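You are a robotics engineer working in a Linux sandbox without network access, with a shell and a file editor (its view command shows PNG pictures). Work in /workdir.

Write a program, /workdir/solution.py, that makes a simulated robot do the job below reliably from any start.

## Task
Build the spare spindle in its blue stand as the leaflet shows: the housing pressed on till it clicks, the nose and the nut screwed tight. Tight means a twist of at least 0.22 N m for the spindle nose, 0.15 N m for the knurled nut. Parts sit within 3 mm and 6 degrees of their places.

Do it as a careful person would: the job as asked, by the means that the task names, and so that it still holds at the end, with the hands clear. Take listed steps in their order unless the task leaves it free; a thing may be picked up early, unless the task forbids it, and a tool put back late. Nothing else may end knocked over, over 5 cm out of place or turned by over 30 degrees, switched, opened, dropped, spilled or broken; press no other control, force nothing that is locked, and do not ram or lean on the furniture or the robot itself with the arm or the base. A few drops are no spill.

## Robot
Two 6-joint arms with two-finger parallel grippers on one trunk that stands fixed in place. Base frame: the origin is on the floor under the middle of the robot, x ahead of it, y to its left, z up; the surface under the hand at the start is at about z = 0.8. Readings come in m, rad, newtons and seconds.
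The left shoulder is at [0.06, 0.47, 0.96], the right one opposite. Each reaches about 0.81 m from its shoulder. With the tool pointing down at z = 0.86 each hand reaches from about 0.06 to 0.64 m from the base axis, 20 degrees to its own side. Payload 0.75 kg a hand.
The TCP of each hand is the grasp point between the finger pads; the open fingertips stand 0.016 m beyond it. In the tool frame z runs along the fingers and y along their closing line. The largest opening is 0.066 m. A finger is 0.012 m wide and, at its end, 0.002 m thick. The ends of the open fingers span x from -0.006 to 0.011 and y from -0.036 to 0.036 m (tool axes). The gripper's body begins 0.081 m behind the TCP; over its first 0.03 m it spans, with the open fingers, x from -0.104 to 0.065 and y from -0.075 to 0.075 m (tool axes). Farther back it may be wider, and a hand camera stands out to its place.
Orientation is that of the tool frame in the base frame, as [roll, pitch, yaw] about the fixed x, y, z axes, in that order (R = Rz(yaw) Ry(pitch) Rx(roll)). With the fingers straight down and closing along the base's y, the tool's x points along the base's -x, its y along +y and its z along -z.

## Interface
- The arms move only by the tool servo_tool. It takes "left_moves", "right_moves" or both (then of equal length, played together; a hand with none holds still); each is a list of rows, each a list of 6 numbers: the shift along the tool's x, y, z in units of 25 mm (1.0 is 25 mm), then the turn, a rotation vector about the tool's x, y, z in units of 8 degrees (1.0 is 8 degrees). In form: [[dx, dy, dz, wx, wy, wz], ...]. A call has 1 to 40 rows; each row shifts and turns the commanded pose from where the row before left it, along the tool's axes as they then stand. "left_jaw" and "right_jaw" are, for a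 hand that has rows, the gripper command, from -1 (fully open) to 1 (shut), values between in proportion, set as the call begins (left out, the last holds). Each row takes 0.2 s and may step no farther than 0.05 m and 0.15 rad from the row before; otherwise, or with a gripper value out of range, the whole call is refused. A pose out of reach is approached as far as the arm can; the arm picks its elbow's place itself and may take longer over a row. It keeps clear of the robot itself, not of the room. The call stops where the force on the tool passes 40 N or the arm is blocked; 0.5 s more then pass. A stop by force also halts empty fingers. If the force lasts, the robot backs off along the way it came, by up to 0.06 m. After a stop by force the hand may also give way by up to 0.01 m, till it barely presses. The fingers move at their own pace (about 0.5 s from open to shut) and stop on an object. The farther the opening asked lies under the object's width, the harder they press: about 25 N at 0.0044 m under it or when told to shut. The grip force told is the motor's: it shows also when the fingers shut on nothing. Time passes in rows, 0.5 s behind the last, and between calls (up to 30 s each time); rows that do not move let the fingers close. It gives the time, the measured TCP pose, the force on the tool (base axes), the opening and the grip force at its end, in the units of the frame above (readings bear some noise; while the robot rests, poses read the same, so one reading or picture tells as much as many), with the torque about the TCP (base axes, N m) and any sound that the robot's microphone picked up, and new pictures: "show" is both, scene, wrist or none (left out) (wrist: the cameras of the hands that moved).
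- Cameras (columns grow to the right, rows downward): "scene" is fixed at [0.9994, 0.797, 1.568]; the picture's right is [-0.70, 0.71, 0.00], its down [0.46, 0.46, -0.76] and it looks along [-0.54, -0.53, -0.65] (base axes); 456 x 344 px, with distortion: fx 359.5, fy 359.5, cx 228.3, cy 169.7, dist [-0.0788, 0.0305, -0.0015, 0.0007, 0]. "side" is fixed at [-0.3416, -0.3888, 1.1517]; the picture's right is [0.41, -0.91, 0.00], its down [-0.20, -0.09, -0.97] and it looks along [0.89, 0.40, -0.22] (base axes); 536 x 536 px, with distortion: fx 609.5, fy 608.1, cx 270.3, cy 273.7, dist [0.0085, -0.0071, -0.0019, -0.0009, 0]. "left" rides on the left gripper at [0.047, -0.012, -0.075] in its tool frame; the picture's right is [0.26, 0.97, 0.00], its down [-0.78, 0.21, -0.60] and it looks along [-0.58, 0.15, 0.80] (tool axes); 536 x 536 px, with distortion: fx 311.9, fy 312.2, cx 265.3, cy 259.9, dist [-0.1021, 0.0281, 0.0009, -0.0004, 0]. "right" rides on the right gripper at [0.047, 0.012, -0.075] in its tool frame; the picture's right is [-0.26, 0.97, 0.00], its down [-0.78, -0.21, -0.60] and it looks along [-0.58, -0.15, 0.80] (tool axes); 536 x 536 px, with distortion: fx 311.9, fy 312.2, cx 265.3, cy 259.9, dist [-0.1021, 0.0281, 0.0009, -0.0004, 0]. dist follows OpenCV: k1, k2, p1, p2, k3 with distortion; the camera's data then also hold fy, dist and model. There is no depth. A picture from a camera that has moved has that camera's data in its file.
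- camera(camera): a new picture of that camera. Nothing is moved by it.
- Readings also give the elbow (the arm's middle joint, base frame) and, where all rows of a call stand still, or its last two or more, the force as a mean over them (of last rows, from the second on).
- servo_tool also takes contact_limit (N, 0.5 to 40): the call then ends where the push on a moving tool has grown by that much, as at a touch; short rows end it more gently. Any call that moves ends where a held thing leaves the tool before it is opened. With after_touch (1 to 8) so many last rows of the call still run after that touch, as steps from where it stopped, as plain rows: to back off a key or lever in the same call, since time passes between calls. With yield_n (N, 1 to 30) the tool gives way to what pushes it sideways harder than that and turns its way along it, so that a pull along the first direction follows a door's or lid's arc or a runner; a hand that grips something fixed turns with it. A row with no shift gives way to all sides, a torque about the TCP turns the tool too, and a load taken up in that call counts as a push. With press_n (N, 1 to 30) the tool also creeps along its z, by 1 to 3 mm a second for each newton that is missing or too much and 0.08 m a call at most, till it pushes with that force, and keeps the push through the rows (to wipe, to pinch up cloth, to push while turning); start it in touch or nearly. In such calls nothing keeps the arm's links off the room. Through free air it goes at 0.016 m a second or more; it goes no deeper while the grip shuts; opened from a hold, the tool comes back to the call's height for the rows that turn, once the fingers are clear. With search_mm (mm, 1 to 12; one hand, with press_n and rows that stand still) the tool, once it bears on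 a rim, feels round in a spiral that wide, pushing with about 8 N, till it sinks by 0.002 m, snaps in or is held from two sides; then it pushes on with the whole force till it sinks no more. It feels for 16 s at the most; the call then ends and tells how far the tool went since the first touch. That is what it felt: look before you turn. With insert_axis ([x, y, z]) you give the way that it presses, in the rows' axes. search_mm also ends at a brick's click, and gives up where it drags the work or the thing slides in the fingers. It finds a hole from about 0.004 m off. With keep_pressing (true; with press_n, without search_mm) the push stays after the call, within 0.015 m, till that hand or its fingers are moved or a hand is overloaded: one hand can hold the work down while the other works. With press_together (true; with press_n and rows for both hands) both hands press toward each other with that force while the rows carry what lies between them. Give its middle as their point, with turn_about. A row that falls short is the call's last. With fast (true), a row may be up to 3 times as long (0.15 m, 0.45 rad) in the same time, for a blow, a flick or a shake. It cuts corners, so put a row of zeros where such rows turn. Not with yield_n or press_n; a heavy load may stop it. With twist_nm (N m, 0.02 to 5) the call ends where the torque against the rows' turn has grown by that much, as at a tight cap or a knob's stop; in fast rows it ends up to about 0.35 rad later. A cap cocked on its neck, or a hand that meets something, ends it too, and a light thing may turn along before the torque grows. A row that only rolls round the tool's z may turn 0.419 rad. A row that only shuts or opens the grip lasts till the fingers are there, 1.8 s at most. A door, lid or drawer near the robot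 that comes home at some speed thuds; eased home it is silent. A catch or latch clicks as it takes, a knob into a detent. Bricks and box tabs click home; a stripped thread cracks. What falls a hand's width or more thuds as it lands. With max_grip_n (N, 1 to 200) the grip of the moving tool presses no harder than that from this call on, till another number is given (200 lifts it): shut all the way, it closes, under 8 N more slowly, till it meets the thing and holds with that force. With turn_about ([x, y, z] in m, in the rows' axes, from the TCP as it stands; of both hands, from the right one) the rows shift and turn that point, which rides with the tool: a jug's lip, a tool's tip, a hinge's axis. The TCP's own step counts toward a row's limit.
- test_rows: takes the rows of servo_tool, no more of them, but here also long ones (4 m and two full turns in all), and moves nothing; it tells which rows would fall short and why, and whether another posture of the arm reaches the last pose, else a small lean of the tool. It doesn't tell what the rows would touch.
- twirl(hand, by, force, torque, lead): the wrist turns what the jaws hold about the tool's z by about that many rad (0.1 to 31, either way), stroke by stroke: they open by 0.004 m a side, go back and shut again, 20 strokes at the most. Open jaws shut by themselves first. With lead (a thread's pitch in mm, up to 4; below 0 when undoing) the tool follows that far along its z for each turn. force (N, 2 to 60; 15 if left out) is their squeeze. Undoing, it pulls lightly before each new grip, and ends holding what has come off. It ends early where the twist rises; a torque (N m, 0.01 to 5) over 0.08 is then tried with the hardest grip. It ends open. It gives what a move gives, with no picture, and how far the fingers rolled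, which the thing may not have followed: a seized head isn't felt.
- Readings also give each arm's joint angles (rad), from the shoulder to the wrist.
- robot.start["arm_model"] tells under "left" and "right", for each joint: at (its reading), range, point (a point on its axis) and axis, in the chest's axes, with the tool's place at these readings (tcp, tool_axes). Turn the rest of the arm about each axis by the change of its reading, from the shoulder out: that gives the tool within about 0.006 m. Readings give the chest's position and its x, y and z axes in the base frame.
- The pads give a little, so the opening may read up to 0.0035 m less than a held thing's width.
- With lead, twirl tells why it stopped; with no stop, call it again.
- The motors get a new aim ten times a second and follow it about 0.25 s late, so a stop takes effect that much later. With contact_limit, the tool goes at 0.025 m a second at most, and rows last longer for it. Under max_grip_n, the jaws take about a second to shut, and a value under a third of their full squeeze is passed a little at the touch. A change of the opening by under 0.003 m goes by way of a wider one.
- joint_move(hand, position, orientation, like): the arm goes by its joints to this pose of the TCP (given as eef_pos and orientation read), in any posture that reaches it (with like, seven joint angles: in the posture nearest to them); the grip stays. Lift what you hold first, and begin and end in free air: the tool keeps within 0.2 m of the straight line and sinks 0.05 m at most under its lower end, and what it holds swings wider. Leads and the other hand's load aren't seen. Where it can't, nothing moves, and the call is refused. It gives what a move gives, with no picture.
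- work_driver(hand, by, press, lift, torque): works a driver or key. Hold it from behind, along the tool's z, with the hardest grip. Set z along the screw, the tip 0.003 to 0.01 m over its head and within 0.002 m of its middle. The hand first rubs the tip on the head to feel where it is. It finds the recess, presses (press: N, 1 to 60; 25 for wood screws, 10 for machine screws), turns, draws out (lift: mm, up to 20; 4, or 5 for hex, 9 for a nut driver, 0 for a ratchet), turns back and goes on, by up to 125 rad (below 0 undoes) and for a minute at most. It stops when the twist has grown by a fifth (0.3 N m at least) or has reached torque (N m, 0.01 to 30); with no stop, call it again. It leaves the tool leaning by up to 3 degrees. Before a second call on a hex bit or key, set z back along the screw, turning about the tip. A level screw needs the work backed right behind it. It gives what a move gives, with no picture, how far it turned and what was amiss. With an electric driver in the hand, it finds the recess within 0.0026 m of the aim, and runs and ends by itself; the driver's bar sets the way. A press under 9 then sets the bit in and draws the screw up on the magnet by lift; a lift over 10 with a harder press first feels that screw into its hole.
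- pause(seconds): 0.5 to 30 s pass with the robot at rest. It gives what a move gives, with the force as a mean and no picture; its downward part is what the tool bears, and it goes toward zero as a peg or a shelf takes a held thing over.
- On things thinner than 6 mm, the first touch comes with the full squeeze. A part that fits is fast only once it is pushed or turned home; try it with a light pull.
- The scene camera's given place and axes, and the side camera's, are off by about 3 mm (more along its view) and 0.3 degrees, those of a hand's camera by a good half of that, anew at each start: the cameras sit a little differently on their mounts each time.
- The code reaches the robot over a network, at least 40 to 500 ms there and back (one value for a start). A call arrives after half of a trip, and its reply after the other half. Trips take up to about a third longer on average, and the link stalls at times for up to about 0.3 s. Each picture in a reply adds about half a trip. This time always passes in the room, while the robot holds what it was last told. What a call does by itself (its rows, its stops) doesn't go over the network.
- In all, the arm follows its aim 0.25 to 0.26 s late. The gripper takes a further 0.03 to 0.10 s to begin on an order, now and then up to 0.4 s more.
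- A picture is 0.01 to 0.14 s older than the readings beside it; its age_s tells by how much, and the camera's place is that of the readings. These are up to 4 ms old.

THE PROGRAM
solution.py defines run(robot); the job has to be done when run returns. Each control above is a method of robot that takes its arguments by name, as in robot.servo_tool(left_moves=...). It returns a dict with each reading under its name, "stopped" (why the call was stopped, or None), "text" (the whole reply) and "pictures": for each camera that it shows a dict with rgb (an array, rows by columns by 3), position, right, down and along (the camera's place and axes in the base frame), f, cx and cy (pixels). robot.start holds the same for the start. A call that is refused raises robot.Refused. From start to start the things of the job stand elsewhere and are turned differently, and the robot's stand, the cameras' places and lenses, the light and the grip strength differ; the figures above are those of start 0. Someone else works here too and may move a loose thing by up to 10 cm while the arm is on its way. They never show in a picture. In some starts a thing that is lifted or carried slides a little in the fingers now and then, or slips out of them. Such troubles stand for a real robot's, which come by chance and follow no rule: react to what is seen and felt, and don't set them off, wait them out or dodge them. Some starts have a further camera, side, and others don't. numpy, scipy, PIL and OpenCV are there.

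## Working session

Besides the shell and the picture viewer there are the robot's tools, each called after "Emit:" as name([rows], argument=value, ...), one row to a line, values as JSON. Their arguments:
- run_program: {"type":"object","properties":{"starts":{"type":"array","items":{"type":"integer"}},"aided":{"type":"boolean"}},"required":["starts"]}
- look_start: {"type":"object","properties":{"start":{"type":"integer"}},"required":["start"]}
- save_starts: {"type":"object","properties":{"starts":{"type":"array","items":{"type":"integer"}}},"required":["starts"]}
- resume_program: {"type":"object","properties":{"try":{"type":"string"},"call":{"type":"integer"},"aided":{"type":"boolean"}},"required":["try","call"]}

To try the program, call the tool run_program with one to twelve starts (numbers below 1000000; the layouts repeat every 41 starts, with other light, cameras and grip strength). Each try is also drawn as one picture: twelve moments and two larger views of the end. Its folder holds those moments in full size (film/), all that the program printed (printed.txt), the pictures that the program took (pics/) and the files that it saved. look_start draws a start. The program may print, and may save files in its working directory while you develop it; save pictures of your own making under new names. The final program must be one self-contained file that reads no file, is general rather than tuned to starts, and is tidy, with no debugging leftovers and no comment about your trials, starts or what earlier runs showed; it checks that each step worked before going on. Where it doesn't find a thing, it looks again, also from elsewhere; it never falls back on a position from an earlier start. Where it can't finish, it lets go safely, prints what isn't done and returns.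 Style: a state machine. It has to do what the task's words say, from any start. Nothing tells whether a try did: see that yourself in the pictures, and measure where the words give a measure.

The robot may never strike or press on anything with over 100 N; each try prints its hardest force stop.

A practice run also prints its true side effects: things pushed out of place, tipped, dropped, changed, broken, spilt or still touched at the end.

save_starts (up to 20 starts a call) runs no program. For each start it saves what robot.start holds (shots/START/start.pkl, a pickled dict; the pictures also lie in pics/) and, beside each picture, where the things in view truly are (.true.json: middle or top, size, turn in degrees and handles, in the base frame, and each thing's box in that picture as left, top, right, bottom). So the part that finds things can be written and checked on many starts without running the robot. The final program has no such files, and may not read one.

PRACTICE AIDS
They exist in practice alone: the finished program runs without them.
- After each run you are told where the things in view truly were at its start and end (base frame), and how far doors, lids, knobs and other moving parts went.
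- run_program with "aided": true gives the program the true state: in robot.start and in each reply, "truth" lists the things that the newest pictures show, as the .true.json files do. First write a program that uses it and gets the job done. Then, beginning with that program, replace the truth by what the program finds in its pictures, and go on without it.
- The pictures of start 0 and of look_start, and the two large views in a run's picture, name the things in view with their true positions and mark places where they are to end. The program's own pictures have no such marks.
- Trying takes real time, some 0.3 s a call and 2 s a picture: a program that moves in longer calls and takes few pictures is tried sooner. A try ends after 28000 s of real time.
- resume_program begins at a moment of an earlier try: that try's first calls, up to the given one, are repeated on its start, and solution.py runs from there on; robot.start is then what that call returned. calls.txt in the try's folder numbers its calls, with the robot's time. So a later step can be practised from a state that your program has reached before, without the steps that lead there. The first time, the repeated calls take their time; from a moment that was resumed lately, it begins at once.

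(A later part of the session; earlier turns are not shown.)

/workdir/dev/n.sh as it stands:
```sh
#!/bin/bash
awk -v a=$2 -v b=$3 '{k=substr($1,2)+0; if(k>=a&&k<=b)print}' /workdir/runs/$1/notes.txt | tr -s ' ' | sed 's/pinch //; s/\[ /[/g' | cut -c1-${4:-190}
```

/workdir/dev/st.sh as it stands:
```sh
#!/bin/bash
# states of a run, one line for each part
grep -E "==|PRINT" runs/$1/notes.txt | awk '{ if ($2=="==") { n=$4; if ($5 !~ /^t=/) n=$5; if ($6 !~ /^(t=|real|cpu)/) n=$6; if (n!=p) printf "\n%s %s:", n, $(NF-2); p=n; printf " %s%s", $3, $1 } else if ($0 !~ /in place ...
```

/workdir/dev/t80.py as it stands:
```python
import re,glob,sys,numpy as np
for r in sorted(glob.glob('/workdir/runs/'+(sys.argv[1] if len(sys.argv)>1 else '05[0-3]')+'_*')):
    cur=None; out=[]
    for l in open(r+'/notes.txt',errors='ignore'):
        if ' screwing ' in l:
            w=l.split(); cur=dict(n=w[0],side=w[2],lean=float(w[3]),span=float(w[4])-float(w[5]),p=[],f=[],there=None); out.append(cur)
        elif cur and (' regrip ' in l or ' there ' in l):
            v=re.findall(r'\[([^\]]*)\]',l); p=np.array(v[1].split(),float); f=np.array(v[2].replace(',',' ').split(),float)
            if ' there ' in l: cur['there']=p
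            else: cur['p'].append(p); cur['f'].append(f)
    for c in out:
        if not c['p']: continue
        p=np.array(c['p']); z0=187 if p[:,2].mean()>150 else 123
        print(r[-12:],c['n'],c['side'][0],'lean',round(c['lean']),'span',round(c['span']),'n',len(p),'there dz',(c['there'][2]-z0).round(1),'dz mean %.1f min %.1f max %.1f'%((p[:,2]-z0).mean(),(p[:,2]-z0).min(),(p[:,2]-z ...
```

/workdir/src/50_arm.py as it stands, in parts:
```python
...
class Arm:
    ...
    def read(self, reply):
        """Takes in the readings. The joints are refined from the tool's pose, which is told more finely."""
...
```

```bash
cd /workdir; for s in 181 167 215 201 173 175 191 166; do echo "== $s"; dev/st.sh 054_start$s | cut -c1-1500; done; python dev/t80.py 054
```

```text
== 181

cover t=0: WAKE@0 LOCATE@2 SURVEY@2 pgla@41 irc
bearing t=205: pgla@74 irc
rotor t=281: pgla@107 irc
housing t=367: PLAN@131 INSPECT@131 pgla@148 irc
fan t=500: pgla@198 irc
bearing t=586: pgla@235 SET_DOWN@235 PLAN@245 INSPECT@245 pgla@261 irc
nose t=734: pgla@298 SET_DOWN@298 PLAN@308 INSPECT@308 pgla@324 irc SCREW@350 !! CHECK@414
ring t=1077: PLAN@415 INSPECT@415 pgla@433 irc
collet t=1189: PLAN@456 INSPECT@456 pgla@472 SET_DOWN@472 PLAN@482 INSPECT@482 pgla@498 irc
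burr t=1349: pgla@529 irc
nut t=1435: pgla@561 INSERT@571 LIFT@587 ALIGN@593 INSERT@605 LIFT@620 ALIGN@626 irc SCREW@660 !! CHECK@752 CLICK@753 CHECK@770
real=2551 t=2043: FINISH@774
== 167

cover t=0: WAKE@0 LOCATE@2 SURVEY@2 pgla@41 irc
bearing t=178: pgla@74 irc
rotor t=247: pgla@108 irc
housing t=322: pgla@146 irc
fan t=407: pgla@196 irc
bearing t=477: pgla@233 irc
nose t=547: pgla@269 SET_DOWN@269 PLAN@279 INSPECT@279 pgla@294 irc SCREW@322 !! CHECK@392
ring t=820: pgla@406 irc
collet t=901: PLAN@427 INSPECT@427 pgla@444 irc
burr t=975: pgla@474 irc
nut t=1044: pgla@507 SET_DOWN@507 PLAN@517 INSPECT@517 pgla@533 irc SCREW@560 !! CHECK@660
real=1823 t=1372: FINISH@661
== 215

cover t=0: WAKE@0 LOCATE@1 SURVEY@1 PLAN@26 GRIP@26 !! RECOVER@30 SEARCH@30 pgla@45 irc
bearing t=200: pgla@79 irc
rotor t=267: pgla@111 irc
housing t=347: pgla@150 irc
fan t=439: PLAN@188 INSPECT@188 pgla@204 irc
bearing t=530: pgla@241 irc
nose t=602: PLAN@266 INSPECT@266 pgla@282 irc SCREW@311 !! RECOVER@312 CHECK@312 SCREW@315 !! CHECK@367
ring t=880: pgla@382 irc
collet t=966: PLAN@405 INSPECT@405 pgla@422 irc
burr t=1062: pgla@453 irc
nut t=1130: pgla@485 irc SCREW@515 !! CHECK@611
real=2015 t=1487: FINISH@612
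== 201

cover t=0: WAKE@0 LOCATE@1 SURVEY@1 pgla@37 irc
bearing t=184: pgla@78 irc
rotor t=258: pgla@112 irc
housing t=334: pgla@149 irc
fan t=417: pgla@197 irc
bearing t=492: pgla@234 irc
nose t=563: pgla@272 irc SCREW@302 !! CHECK@368
ring t=804: pgla@384 irc
collet t=896: PLAN@406 INSPECT@406 pgla@422 irc
burr t=974: pgla@451 irc
nut t=1046: pgla@482 irc SCREW@508 !! CHECK@580
real=1717 t=1303: FINISH@581
== 173

cover t=0: WAKE@0 LOCATE@1 SURVEY@1 SURVEY@26 pgla@63 irc
bearing t=298: pgla@102 irc
rotor t=360: pgla@134 irc
housing t=438: pgla@170 irc
fan t=536: pgla@221 irc
bearing t=610: pgla@260 irc
nose t=687: pgla@295 irc SCREW@324 !! CHECK@372
ring t=900: pgla@386 irc
collet t=977: pgla@419 irc
burr t=1040: pgla@449 irc
nut t=1104: pgla@481 irc SCREW@509 !! CHECK@582
real=1802 t=1370: FINISH@583
== 175

cover t=0: WAKE@0 LOCATE@1 SURVEY@1 pgla@38 INSERT@48 LIFT@62 ALIGN@66 irc
bearing t=227: pgla@102 INSERT@113 LIFT@118 ALIGN@121 irc PLAN@143 GRIP@143 irc
rotor t=370: pgla@177 irc
housing t=434: pgla@213 irc
fan t=515: pgla@263 irc
bearing t=576: pgla@300 irc
nose t=643: pgla@336 irc SCREW@366 !! CHECK@421
ring t=863: pgla@436 irc
collet t=944: pgla@471 irc
burr t=1000: pgla@503 irc
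nut t=1055: pgla@535 INSERT@545 LIFT@563 ALIGN@569 irc SCREW@602 !! CHECK@674 CLICK@675 CHECK@690
real=2063 t=1510: FINISH@694
== 191

cover t=0: WAKE@0 LOCATE@2 SURVEY@2 pgla@39 irc
bearing t=167: pgla@74 irc
rotor t=232: pgla@105 irc
housing t=306: pgla@141 irc
fan t=384: pgla@187 irc
bearing t=453: pgla@224 irc
nose t=516: PLAN@248 INSPECT@248 pgla@264 irc SCREW@291 !! CHECK@348
ring t=739: PLAN@349 INSPECT@349 pgla@366 irc
collet t=828: PLAN@388 INSPECT@388 pgla@404 irc
burr t=897: pgla@434 irc
nut t=952: pgla@466 irc SCREW@499 !! CHECK@559 CLICK@560 CHECK@577
real=1767 t=1296: FINISH@580
== 166

cover t=0: WAKE@0 LOCATE@1 SURVEY@1 pgla@38 irc
bearing t=175: pgla@72 irc
rotor t=233: pgla@104 irc
housing t=303: pgla@139 irc
fan t=392: PLAN@182 INSPECT@182 pgla@199 irc
bearing t=478: pgla@235 irc
nose t=538: pgla@270 irc SCREW@298 !! CHECK@347
ring t=743: pgla@361 irc
collet t=817: PLAN@382 INSPECT@382 pgla@398 irc
burr t=886: pgla@428 irc
nut t=944: PLAN@448 INSPECT@448 pgla@464 irc SCREW@492 !! CHECK@560
real=1645 t=1216: FINISH@561
054_start166 [298] r lean 17 span 158 n 9 there dz 1.6 dz mean 0.1 min -0.5 max 0.7 xy [0.4 0.2] max 1.2
054_start166 [492] r lean 17 span 120 n 15 there dz -0.9 dz mean 0.4 min -0.9 max 2.6 xy [0.  0.3] max 1.2
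054_start167 [322] l lean 31 span 75 n 16 there dz -0.2 dz mean 0.1 min -1.6 max 3.6 xy [0.6 0.2] max 2.2
054_start167 [560] l lean 38 span 75 n 23 there dz -0.3 dz mean -0.7 min -6.8 max 2.0 xy [0.3 0.4] max 6.3
054_start173 [324] r lean 17 span 150 n 9 there dz 1.3 dz mean 0.1 min -3.4 max 1.6 xy [-0.4  0.8] max 2.7
054_start173 [509] r lean 17 span 120 n 15 there dz -1.7 dz mean -0.6 min -5.4 max 4.3 xy [-0.8  0.8] max 3.6
054_start175 [366] r lean 17 span 120 n 11 there dz 0.6 dz mean 0.2 min -1.5 max 2.5 xy [ 0.9 -1.4] max 2.8
054_start175 [602] r lean 17 span 135 n 16 there dz 0.5 dz mean 0.1 min -2.0 max 1.5 xy [0.1 0.1] max 1.3
054_start181 [350] l lean 38 span 98 n 14 there dz 0.1 dz mean 1.0 min -1.1 max 5.3 xy [ 0. -1.] max 5.1
054_start181 [660] l lean 38 span 75 n 23 there dz 0.3 dz mean 0.7 min -0.9 max 2.7 xy [ 0.4 -0.4] max 2.2
054_start191 [291] r lean 17 span 112 n 11 there dz -0.5 dz mean 0.2 min -0.9 max 1.7 xy [ 0.  -0.6] max 1.7
054_start191 [499] r lean 17 span 180 n 12 there dz -1.5 dz mean 0.2 min -0.5 max 2.1 xy [ 0.6 -0.2] max 1.3
054_start201 [302] l lean 24 span 90 n 14 there dz -0.8 dz mean 0.3 min -1.3 max 2.4 xy [-0.3 -0.3] max 2.2
054_start201 [508] l lean 38 span 105 n 15 there dz -1.1 dz mean 0.2 min -1.9 max 2.0 xy [0.3 0.2] max 2.7
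054_start215 [315] r lean 24 span 128 n 10 there dz 2.7 dz mean 0.3 min -0.4 max 1.5 xy [ 0.4 -0.3] max 1.9
054_start215 [515] r lean 17 span 90 n 24 there dz 0.6 dz mean 0.2 min -1.0 max 1.3 xy [-0.  -0.3] max 1.9
```

```bash
cd /workdir; dev/n.sh 054_start215 305 318 220; dev/n.sh 054_start215 585 612 220; cat dev/t76.py; cd dev; python t76.py 054 2>&1 | tail -12
```

```text
[305] lower [-0. 0.5] 119.3 [-0.3 -0.2] [-0.5 0.6 1. ] True
[306] lower [0.1 -0.1] 116.7 [-0.2 -0.1] [1. 1.1 2. ] True
[307] #67 insert [-0.1 -0.5 115.7] tilt [-0.3 0. ] inhand [-0.8 -0.2 0.4] lean 42 stand:80/0.73 nose:313/0.71 stand:16/0.73 nose:160/0.73 r:0.68,0.6mm l:0.67,0.2mm
[307] == RELEASE spindle nose t=684 real=714 cpu=85
[310] == CHECK spindle nose t=692 real=722 cpu=86
[311] #68 find_on_spindle<check [0.1 -0.5 113.5] tilt [0.2 0.1] stand:111/0.72 nose:242/0.71 stand:17/0.74 nose:197/0.72 r:0.70,0.3mm l:0.70,0.1mm
[311] == SCREW spindle nose t=693 real=725 cpu=86
[311] screwing right 24.0 135.18831284130115 7.688312841301142 [0.1 -0.98 -0.17]
[312] PRINT SCREW: the left arm has no clear way
[312] == RECOVER spindle nose t=703 real=743 cpu=98
[312] == CHECK spindle nose t=703 real=743 cpu=98
[315] #69 find_on_spindle<check [0.2 -0.4 113.6] tilt [0.2 -0. ] stand:178/0.77 nose:203/0.74 stand:174/0.79 nose:203/0.71 l:0.74,0.5mm r:0.73,0.4mm
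[315] == SCREW spindle nose t=720 real=752 cpu=99
[315] screwing right 24.0 135.1883930396473 7.688393039647312 [0.1 -0.98 -0.17]
[586] regrip right open 24.5 [0.5 -0.2 186.5] F [-5.4 -4.7 1. ] True
[587] turn right open 23.5 [-1.1 -0.1 185.8] F [-2.6 -6.8 -0.1] 16 0.24 False 0.0145 [2.4 -5. 163.2] True
[589] regrip right open 24.3 [0.1 -0.4 187.1] F [-0.3 -0.5 2.3] True
[590] turn right open 23.3 [-1.4 -0.1 186.8] F [-1.4 -3.7 -0.5] 17 0.24 False 0.0143 [1.9 -5.2 163.6] True
[592] regrip right open 24.4 [-0.9 0.8 187.7] F [-3.8 -5.6 -0.7] True
[593] turn right open 23.3 [-1.9 0.2 187.4] F [-1.8 -5.5 -0.6] 16 0.222 False 0.0143 [2.4 -5.1 164.1] True
[595] regrip right open 24.2 [-0.5 -1.2 188.2] F [-0.4 -0.9 1.7] True
[596] turn right open 23.6 [-2. 0.4 187.8] F [-3. -5.6 0.1] 17 0.204 False 0.0142 [2.1 -5.2 164.1] True
[598] regrip right open 24.3 [-1. 0.3 187.3] F [-0.4 -1.6 2.2] True
[599] turn right open 23.4 [-2.7 0.3 187. ] F [-1. -3.5 0.9] 17 0.186 False 0.014 [2.2 -5.1 164.1] True
[601] regrip right open 24.0 [-1.1 -1. 188.3] F [-1.7 -1.7 1.3] True
[602] turn right open 23.5 [-1. 0.1 188. ] F [-1.6 -6.3 1.4] 17 0.168 False 0.0145 [2.3 -5.1 164.3] True
[604] regrip right open 24.2 [-0.1 0.1 187. ] F [-3.1 -4. 0.4] True
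[605] turn right open 23.2 [-0.8 -2. 187.1] F [-1.4 -2.9 -3. ] 84 0.15 True 0.0141 [2.2 -5.2 164.3] True
[611] PRINT The knurled nut took a twist of 0.15 N m.
[611] == CHECK knurled nut t=1486 real=2013 cpu=166
[612] #109 find_on_spindle<check [-0.8 -0.2 174.6] tilt [-0.3 -0.7] nut:150/0.71 stand:107/0.67 nut:153/0.69 l:0.67,0.4mm r:0.60,0.5mm
[612] PRINT The knurled nut is in place.
[612] == FINISH t=1487 real=2015 cpu=166
from devtools import *
import glob,re
for d in sorted(glob.glob('/workdir/runs/0[45]*')):
    try: pr=open(d+'/printed.txt').read()
    except: continue
    m=re.findall(r'nut took a twist of ([0-9.]+)',pr)
    t=open(d+'/notes.txt').read() if os.path.exists(d+'/notes.txt') else ''
    L=load(d+'/log.pkl',False) if os.path.exists(d+'/log.pkl') else []
    g={s:[] for s in('left','right')}
    for e in L:
        x=e['r']
        for s in g:
            if 'left_grip_force' in x and 0.012<x[s+'_gripper_width']<0.015: g[s].append(x[s+'_grip_force'])
    gm={s:np.percentile([e['r'][s+'_grip_force'] for e in L if 'left_grip_force' in e['r']]+[0],99).round(1) for s in g}
    print(os.path.basename(d),m,{s:(float(round(np.median(v),1)) if v else None,len(v)) for s,v in g.items()},gm)
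053_start153 ['0.24'] {'left': (32.9, 53), 'right': (None, 0)} {'left': np.float64(33.6), 'right': np.float64(33.5)}
053_start154 ['0.22'] {'left': (33.0, 65), 'right': (None, 0)} {'left': np.float64(33.4), 'right': np.float64(33.6)}
053_start156 ['0.20'] {'left': (0.1, 6), 'right': (28.1, 83)} {'left': np.float64(28.5), 'right': np.float64(28.5)}
053_start161 ['0.22'] {'left': (33.0, 44), 'right': (None, 0)} {'left': np.float64(33.5), 'right': np.float64(33.5)}
054_start166 ['0.22'] {'left': (33.0, 56), 'right': (None, 0)} {'left': np.float64(33.6), 'right': np.float64(33.6)}
054_start167 ['0.22'] {'left': (None, 0), 'right': (30.0, 88)} {'left': np.float64(30.5), 'right': np.float64(30.5)}
054_start173 ['0.22'] {'left': (25.0, 60), 'right': (None, 0)} {'left': np.float64(25.5), 'right': np.float64(25.5)}
054_start175 ['0.19'] {'left': (33.0, 59), 'right': (None, 0)} {'left': np.float64(33.6), 'right': np.float64(33.6)}
054_start181 ['0.22'] {'left': (None, 0), 'right': (29.0, 80)} {'left': np.float64(29.5), 'right': np.float64(29.5)}
054_start191 ['0.20'] {'left': (29.0, 47), 'right': (None, 0)} {'left': np.float64(29.5), 'right': np.float64(29.6)}
054_start201 ['0.24'] {'left': (None, 0), 'right': (32.9, 59)} {'left': np.float64(33.5), 'right': np.float64(33.5)}
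054_start215 ['0.15'] {'left': (23.0, 83), 'right': (None, 0)} {'left': np.float64(23.7), 'right': np.float64(23.4)}
```

```bash
cd /workdir; dev/n.sh 054_start181 561 660 200 | cut -c1-200 | head -90
```

```text
[561] #116 lift [-146.5 54.7 34. ] tilt [0.9 1.1] inhand [0. 0.4 -0.1] lean 49 nut:171/0.75 l:0.70,0.5mm
[561] == ALIGN knurled nut t=1471 real=1477 cpu=148
[565] #117 align [-12.3 -2.7 248.4] tilt [0.6 0.5] inhand [0.2 0.3 -0.3] lean 49 guide [-0.3 -0.1 28.4] [-0. 0.] nut:172/0.71 rotor:28/0.73 nut:81/0.72 rotor:46/0.76 l:0.69,1.7mm r:0.68,1.1mm
[566] glide 14 [1. 2.2 -0.6] [-0.2 -0. ]
[567] glide 7.5 [-0.6 0.4 -1.2] [-0.2 -0. ]
[568] #118 glide_in<align [-3.6 -0.3 230.9] tilt [0.1 -0.4] inhand [0.2 0.3 -0.3] lean 49 guide [-0.3 -0.1 28.2] [-0. 0.] nut:171/0.72 rotor:48/0.74 nut:94/0.68 rotor:46/0.75 l:0.69,0.5mm r:0.67,0.5mm
[569] glide 3.5 [-1.1 0.6 -4.2] [0.5 -0.8]
[570] glide 0.3 [-0.2 0.1 0.8] [0.3 -0.6]
[571] glide 0.3 [0.3 0.1 0.4] [0.3 -0.6]
[571] == INSERT knurled nut t=1500 real=1501 cpu=150
[572] lower [0.2 -0.1] 225.8 [0.3 -0.6] [-1.9 1.2 -0.2] True
[573] lower [0.4 -0.1] 225.7 [0.3 -0.6] [1.4 -1.8 1.5] True
[575] #119 insert [0.4 0.2 227.6] tilt [0.2 -0.5] inhand [0.1 0.3 -0.1] lean 49 nut:170/0.72 nut:89/0.71 l:0.70,0.2mm r:0.67,0.2mm
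[576] feel [4.4 -4.4 205. ] True
[578] lower [2.3 -3. ] 204.9 [-1.4 0.8] [-1.3 1.1 9.2] True
[579] lower [3.1 -3.1] 204.9 [-1.6 1.1] [3.8 -3.3 13. ] True
[581] #120 insert [1.3 -1.8 205.4] tilt [2.6 -2.8] inhand [-0.4 0.7 -0.7] lean 55 nut:173/0.65 nut:91/0.73 l:0.68,0.4mm r:0.67,0.1mm
[582] feel [3.1 -3.7 205.6] True
[584] lower [3.7 -4.4] 205.8 [2. -1.8] [5.3 -4.4 9.1] True
[585] lower [3.7 -5.7] 206.0 [1.4 -1.4] [4.7 -2.7 10.8] True
[587] #121 insert [3. -6. 205.5] tilt [4.4 -2.5] inhand [-0.2 0.9 -0.4] lean 58 nut:173/0.69 nut:92/0.74 l:0.68,0.3mm r:0.68,0.1mm
[587] == LIFT knurled nut t=1556 real=1603 cpu=152
[593] #122 lift [-0.8 -2.1 249.4] tilt [6.8 -4.2] inhand [-0.4 0.8 -0. ] lean 58 nut:171/0.72 l:0.68,0.3mm
[593] == ALIGN knurled nut t=1567 real=1616 cpu=152
[599] #123 align [-10.4 -4.2 240.2] tilt [-0.6 -3. ] inhand [0.1 0.7 -1.7] lean 58 guide [-0.2 -0.3 28.1] [0. -0.1] nut:175/0.71 rotor:19/0.68 nut:98/0.74 rotor:48/0.79 l:0.67,0.6mm r:0.70,0.1mm
[600] glide 14 [0.2 1.4 1. ] [0.5 -1. ]
[601] glide 7.5 [0.3 -0.6 1. ] [-0.3 0.2]
[602] #124 glide_in<align [-2.5 -2. 232.7] tilt [-0.2 -0.1] inhand [0.1 0.6 -1.8] lean 58 guide [-0.3 -0.3 28.1] [0. -0.1] nut:175/0.70 rotor:27/0.66 nut:88/0.71 rotor:48/0.78 l:0.66,0.2mm r:0.69,0.1m
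[603] glide 3.5 [0.5 0.2 0.4] [-0.4 0.3]
[604] glide 1.5 [0. 0.1 -0.4] [-0.6 0.4]
[605] glide 0.3 [0.2 -0.1 -0.8] [-0.7 0.4]
[605] == INSERT knurled nut t=1602 real=1645 cpu=154
[606] lower [-0.4 0.6] 219.4 [-0.2 0.6] [-0.7 -0.7 1.1] True
[607] lower [0.3 -0.7] 210.3 [-0.3 0.1] [-0.6 0.7 1.8] True
[608] lower [0.8 1. ] 206.3 [0. 0.1] [0. -0.1 0.9] True
[609] lower [0.7 -0.4] 206.2 [-0.3 0.2] [-2.2 2.8 1.4] True
[610] lower [0.8 -0.4] 206.2 [-0.2 0.2] [-1. 1.6 3.3] True
[611] lower [1.2 -1. ] 206.2 [-0.5 0.4] [0.9 -0.8 5. ] True
[613] #125 insert [0.7 -1. 206.5] tilt [1.2 -0.1] inhand [0.4 0.6 -2.1] lean 59 nut:117/0.69 nut:85/0.73 l:0.64,0.3mm r:0.68,0.1mm
[614] feel [1.7 -5.7 193.5] False
[616] lower [1.4 -3.7] 193.4 [-0.6 1.3] [2.7 -3.5 3.5] False
[617] lower [2.4 -3.8] 193.3 [-1.8 1.8] [1.2 -2.4 7.5] False
[618] lower [2.5 -5.1] 193.4 [-2.5 2.4] [0. 0.2 8.6] False
[620] #126 insert [2.8 -5.9 193.8] tilt [-3.6 2.4] inhand [0.3 0.5 -1.8] lean 59 nut:121/0.67 nut:76/0.71 l:0.62,0.3mm r:0.62,0.1mm
[620] == LIFT knurled nut t=1635 real=1705 cpu=156
[626] #127 lift [1.7 -2.4 248.2] tilt [-1.3 2.3] inhand [-0.2 0.8 -0.4] lean 58 nut:174/0.73 l:0.69,0.3mm
[626] == ALIGN knurled nut t=1646 real=1718 cpu=156
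[632] #128 align [-9.1 -4.2 245.5] tilt [1. 0.] inhand [-0.1 0.9 -0.3] lean 58 guide [-0.3 -0.4 28.1] [0.1 -0.2] nut:174/0.72 rotor:7/0.59 nut:91/0.74 rotor:50/0.75 l:0.68,1.4mm r:0.69,0.4mm
[633] glide 14 [1.3 -0.1 0.4] [-0.3 0.4]
[634] glide 7.5 [0.9 0.2 0.6] [-0.1 0.3]
[635] #129 glide_in<align [-1.7 -2.3 232.5] tilt [0. 0.2] inhand [-0. 0.8 -0.4] lean 58 guide [-0.2 -0.3 28. ] [0.1 -0.1] nut:173/0.73 rotor:23/0.64 nut:94/0.69 rotor:49/0.74 l:0.68,0.2mm r:0.68,0.3mm
[636] glide 3.5 [-0.1 0.2 -1.1] [0.1 0.1]
[637] glide 1.5 [0.1 0.4 -0.1] [0.4 -0.2]
[638] glide 0.3 [0.1 0.4 0.6] [0.4 -0.2]
[638] == INSERT knurled nut t=1680 real=1748 cpu=158
[639] lower [0.6 0.1] 225.5 [0. 0.] [0.9 -0.1 1.4] False
[640] lower [0.4 -0. ] 222.4 [0. 0.2] [1.1 -1.3 2.1] False
[641] lower [0.6 0.2] 218.8 [-0.1 0.1] [1.1 0.1 1.3] False
[642] lower [0.5 0.2] 208.4 [-0.1 0.1] [1.1 -0.8 2.4] False
[643] lower [0.1 0.1] 206.3 [-0.1 0.2] [0.1 -0.6 1.4] False
[644] lower [-0.3 -0.4] 204.4 [-0.2 0.1] [-0.5 0.3 0.6] False
[645] lower [-0.3 0.2] 202.0 [-0.2 -0.3] [0.6 -1.5 1.4] False
[646] lower [0.3 0.6] 193.5 [-0.5 -0.3] [1.1 -0.5 0.8] False
[647] lower [0.8 0.4] 188.3 [-0.2 0. ] [0.9 -1.1 1.2] False
[648] lower [0.3 0. ] 186.8 [-0.3 0. ] [0.6 -0.6 1.6] False
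[649] lower [-0.6 -1.7] 186.5 [-0.2 0.3] [0.1 -0.5 4.6] False
[650] lower [-0.4 -1.9] 186.4 [-0.2 0.5] [0.6 -0.6 3.5] False
[651] lower [0.1 -1.7] 181.4 [-0. 0.1] [-0.8 2.8 0.3] False
[652] lower [0.9 -1. ] 178.0 [0.2 0. ] [-0.4 -0.9 4.7] False
[653] lower [1.6 -1.2] 178.0 [-0.1 0.2] [0. 0.2 5.4] False
[654] lower [1.7 -1.2] 178.0 [-0.3 0.3] [-0.5 -0.4 6.2] False
[656] #130 insert [1.1 -1.5 178. ] tilt [0.3 -0.3] inhand [0. 0.6 -1.4] lean 59 nut:116/0.60 nut:69/0.75 l:0.60,0.3mm r:0.63,0.1mm
[656] == RELEASE knurled nut t=1702 real=1788 cpu=158
[659] == CHECK knurled nut t=1711 real=1798 cpu=159
[660] #131 find_on_spindle<check [0.6 -1.2 178. ] tilt [-1.2 0.3] nut:136/0.74 nut:110/0.71 l:0.69,0.5mm r:0.67,0.1mm
[660] == SCREW knurled nut t=1712 real=1800 cpu=159
[660] screwing left 38.0 -3.1198219298957968 -78.11982192989579 [-0.03 1. 0. ]
```

```bash
cd /workdir; grep -l "rotor y" runs/*/notes.txt; for r in $(grep -l "rotor y" runs/*/notes.txt | tail -3); do echo $r; grep -a " turn " $r | grep -a "rotor y" | tail -16 | sed -e 's/F \[[^]]*\]//' | cut -c1-190; done; cd dev; python t76.py | cut -c1-150 | tail -42 | awk '{print $1,$2,$(NF-2),$NF}'
```

```text
runs/044_start85/notes.txt
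runs/045_start85/notes.txt
runs/046_start85/notes.txt
runs/047_start85/notes.txt
runs/045_start85/notes.txt
[666] turn left open 24.0 pinch [  1.6   2.4 188.2]  -87 -0.011 0.084 0.0146 [  1.    0.7 164.8] True rotor y-167 z29  ring y49 z145 d nut y150 z174
[670] turn left open 23.0 pinch [  1.7   2.8 187.4]  -87 0.106 0.09 0.0145 [  1.1   0.7 165.1] True rotor y101 z29  ring y48 z145 d nut y57 z174
[675] turn left open 23.5 pinch [ -0.6   2.1 187.1]  -13 0.048 -0.026 0.0145 [ -0.5   2.4 165.3] True rotor y75 z29  ring y48 z145 d nut y31 z174
[679] turn left open 23.2 pinch [  1.5   0.8 182.9]  -88 0.147 0.093 0.0142 [  0.8   0.9 165.2] True rotor y-8 z29  ring y48 z145 d nut y-54 z174
[683] turn left open 23.5 pinch [  1.7  -0.5 188.6]  -88 0.239 0.022 0.0141 [  0.9   0.8 165.1] True rotor y-107 z29  ring y47 z145 d nut y-154 z174
[687] turn left open 24.1 pinch [  1.8   0.4 188.2]  -88 0.282 0.14 0.0142 [  1.2   0.7 165. ] True rotor y157 z29  ring y45 z145 d nut y108 z174
[691] turn left open 23.5 pinch [  1.7   0.8 188. ]  -87 0.275 0.124 0.0142 [  1.1   0.6 165. ] True rotor y69 z29  ring y45 z145 d nut y20 z174
[695] turn left open 23.5 pinch [  2.6  -0.1 187.7]  -88 0.23 0.087 0.0142 [  1.4  -0.1 165. ] True rotor y-30 z29  ring y44 z145 d nut y-80 z174
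[699] turn left open 24.3 pinch [  1.9   0.8 188.6]  -88 0.118 0.046 0.0142 [  1.1   0.7 165. ] True rotor y-126 z29  ring y45 z145 d nut y-177 z174
[704] turn left open 23.1 pinch [  0.1   1.3 186. ]  -7 0.029 -0.07 0.0142 [  1.2   0.8 165.1] True rotor y-136 z29  ring y45 z145 d nut y173 z174
[708] turn left open 23.0 pinch [ -0.7   1.3 181.4]  -9 0.056 -0.079 0.0141 [  0.9   0.9 165.1] True rotor y-138 z29  ring y45 z145 d nut y170 z174
[712] turn left open 23.9 pinch [ -1.3   1.8 180.9]  -10 0.007 -0.032 0.0142 [  0.9   0.8 165. ] True rotor y-156 z29  ring y45 z145 d nut y152 z174
[716] turn left open 22.8 pinch [  2.4   0.1 181.4]  -88 0.348 0.161 0.0141 [  1.7   0.2 165.1] False rotor y111 z29  ring y44 z145 d nut y57 z174
[720] turn left open 23.6 pinch [  1.8   0.3 182.7]  -88 0.193 0.163 0.0141 [  1.3   0.7 165.4] False rotor y16 z29  ring y42 z145 d nut y-39 z174
[724] turn left open 22.9 pinch [  1.7  -0.3 181.9]  -88 0.239 0.234 0.014 [  1.    0.9 165.5] False rotor y-67 z29  ring y40 z145 d nut y-123 z174
[728] turn left open 23.9 pinch [  2.   -0.2 181.9]  -88 0.139 0.185 0.0139 [  1.3   0.5 165.5] False rotor y-162 z29  ring y40 z145 d nut y141 z174
runs/046_start85/notes.txt
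[612] turn left open 23.4 pinch [  0.5   3.5 182.4]  -87 0.08 False 0.0142 [  0.6   2.5 164.4] True rotor y-153 z29  ring y51 z145 d nut y90 z178
[618] turn left open 6.8 pinch [  0.8  -1.1 205.2]  -85 0.08 False 0.0142 [  0.8   2.6 164.1] True rotor y-153 z29  ring y51 z145 d nut y85 z178
runs/047_start85/notes.txt
[654] turn left open 23.4 pinch [  1.8   0.7 188.1]  -87 0.195 False 0.0144 [  1.5   1.3 164.4] True rotor y-153 z29  ring y44 z145 d nut y91 z175
[658] turn left open 23.4 pinch [  1.6   1.4 188.1]  -87 0.195 False 0.0144 [  1.6   1.2 164.4] True rotor y-154 z29  ring y44 z145 d nut y-11 z175
[662] turn left open 24.2 pinch [  1.8   1.5 187.2]  -87 0.195 False 0.0144 [  1.5   1.4 164.4] True rotor y-154 z29  ring y44 z145 d nut y-110 z175
[666] turn left open 23.4 pinch [  2.4   1.  188.2]  -87 0.195 False 0.0144 [  2.    1.  164.4] True rotor y-154 z29  ring y44 z145 d nut y160 z174
[670] turn left open 23.4 pinch [  1.3   1.1 188.5]  -87 0.195 False 0.0145 [  1.2   1.8 164.6] True rotor y117 z29  ring y43 z145 d nut y61 z174
[674] turn left open 24.3 pinch [  0.8   1.7 188.9]  -86 0.195 False 0.0144 [  0.6   2.2 164.8] True rotor y25 z29  ring y41 z145 d nut y-34 z174
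[678] turn left open 22.9 pinch [  1.5   2.4 186.2]  -87 0.18 False 0.0144 [  1.4   1.7 165. ] True rotor y-61 z29  ring y39 z145 d nut y-122 z174
[682] turn left open 23.7 pinch [  1.1   1.4 187.8]  -87 0.165 False 0.0145 [  1.    1.9 165.2] True rotor y-156 z29  ring y38 z145 d nut y140 z174
[686] turn left open 23.2 pinch [  0.    1.3 186.9]  -8 0.15 True 0.0143 [  0.9   2.  165.4] True rotor y-161 z29  ring y39 z145 d nut y136 z174
[690] turn left open 22.9 pinch [  1.4   4.5 182. ]  -87 0.19 False 0.0145 [  1.5   1.5 164.9] True rotor y121 z29  ring y38 z145 d nut y57 z174
[694] turn left open 23.8 pinch [ -2.5   4.1 187.1]  -18 0.17 True 0.0145 [ -2.2   4.7 165.4] False rotor y95 z29  ring y37 z146 d nut y31 z174
[698] turn left open 22.9 pinch [ -3.6   4.4 181.9]  -5 0.19 True 0.0142 [ -3.4   5.9 165.4] False rotor y98 z29  ring y37 z145 d nut y34 z174
[702] turn left open 23.1 pinch [  0.3  -1.  184.2]  rotor y14 z29  ring y37 z146 d nut y-51 z174
[706] turn left open 23.7 pinch [  1.3  -0.4 187.6]  rotor y-85 z29  ring y36 z146 d nut y-150 z174
[710] turn left open 23.1 pinch [  0.8   0.7 188.4]  rotor y-165 z29  ring y36 z146 d nut y130 z174
[714] turn left open 23.7 pinch [  1.8  -0.7 188.1]  rotor y96 z29  ring y35 z146 d nut y31 z174
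040_start86 [] np.float64(0.2), np.float64(33.4)}
040_start92 [] np.float64(22.5), np.float64(22.6)}
041_start85 [] np.float64(16.9), np.float64(33.6)}
042_start85 [] np.float64(33.5), np.float64(33.6)}
043_start85 [] np.float64(0.1), np.float64(0.1)}
044_start85 [] np.float64(33.6), np.float64(33.6)}
045_start85 [] np.float64(33.7), np.float64(33.4)}
046_start85 [] np.float64(33.3), np.float64(33.3)}
047_start85 [] np.float64(33.5), np.float64(33.2)}
048_start127 ['0.22'] np.float64(33.5), np.float64(33.6)}
048_start42 ['0.20'] np.float64(33.4), np.float64(33.5)}
048_start63 ['0.24', np.float64(24.6), np.float64(24.5)}
048_start95 [] np.float64(22.6), np.float64(22.6)}
049_start106 [] np.float64(30.5), np.float64(30.4)}
049_start133 [] np.float64(30.6), np.float64(30.3)}
049_start136 ['0.15'] np.float64(31.4), np.float64(31.6)}
049_start44 [] np.float64(33.5), np.float64(33.7)}
050_start106 [] np.float64(0.2), np.float64(30.5)}
051_start126 ['0.19'] np.float64(33.5), np.float64(33.6)}
051_start144 ['0.17'] np.float64(25.4), np.float64(25.6)}
051_start147 ['0.19'] np.float64(31.6), np.float64(31.5)}
051_start174 ['0.19'] np.float64(23.5), np.float64(23.5)}
052_start124 ['0.20'] np.float64(33.5), np.float64(33.6)}
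052_start143 ['0.17'] np.float64(20.7), np.float64(20.5)}
052_start157 ['0.15'] np.float64(21.6), np.float64(21.6)}
052_start177 ['0.17'] np.float64(25.4), np.float64(25.5)}
053_start140 [] np.float64(31.5), np.float64(31.6)}
053_start141 ['0.17'] np.float64(22.6), np.float64(22.5)}
053_start145 ['0.17'] np.float64(23.6), np.float64(23.7)}
053_start148 ['0.15'] np.float64(33.6), np.float64(33.5)}
053_start153 ['0.24'] np.float64(33.6), np.float64(33.5)}
053_start154 ['0.22'] np.float64(33.4), np.float64(33.6)}
053_start156 ['0.20'] np.float64(28.5), np.float64(28.5)}
053_start161 ['0.22'] np.float64(33.5), np.float64(33.5)}
054_start166 ['0.22'] np.float64(33.6), np.float64(33.6)}
054_start167 ['0.22'] np.float64(30.5), np.float64(30.5)}
054_start173 ['0.22'] np.float64(25.5), np.float64(25.5)}
054_start175 ['0.19'] np.float64(33.6), np.float64(33.6)}
054_start181 ['0.22'] np.float64(29.5), np.float64(29.5)}
054_start191 ['0.20'] np.float64(29.5), np.float64(29.6)}
054_start201 ['0.24'] np.float64(33.5), np.float64(33.5)}
054_start215 ['0.15'] np.float64(23.7), np.float64(23.4)}
```

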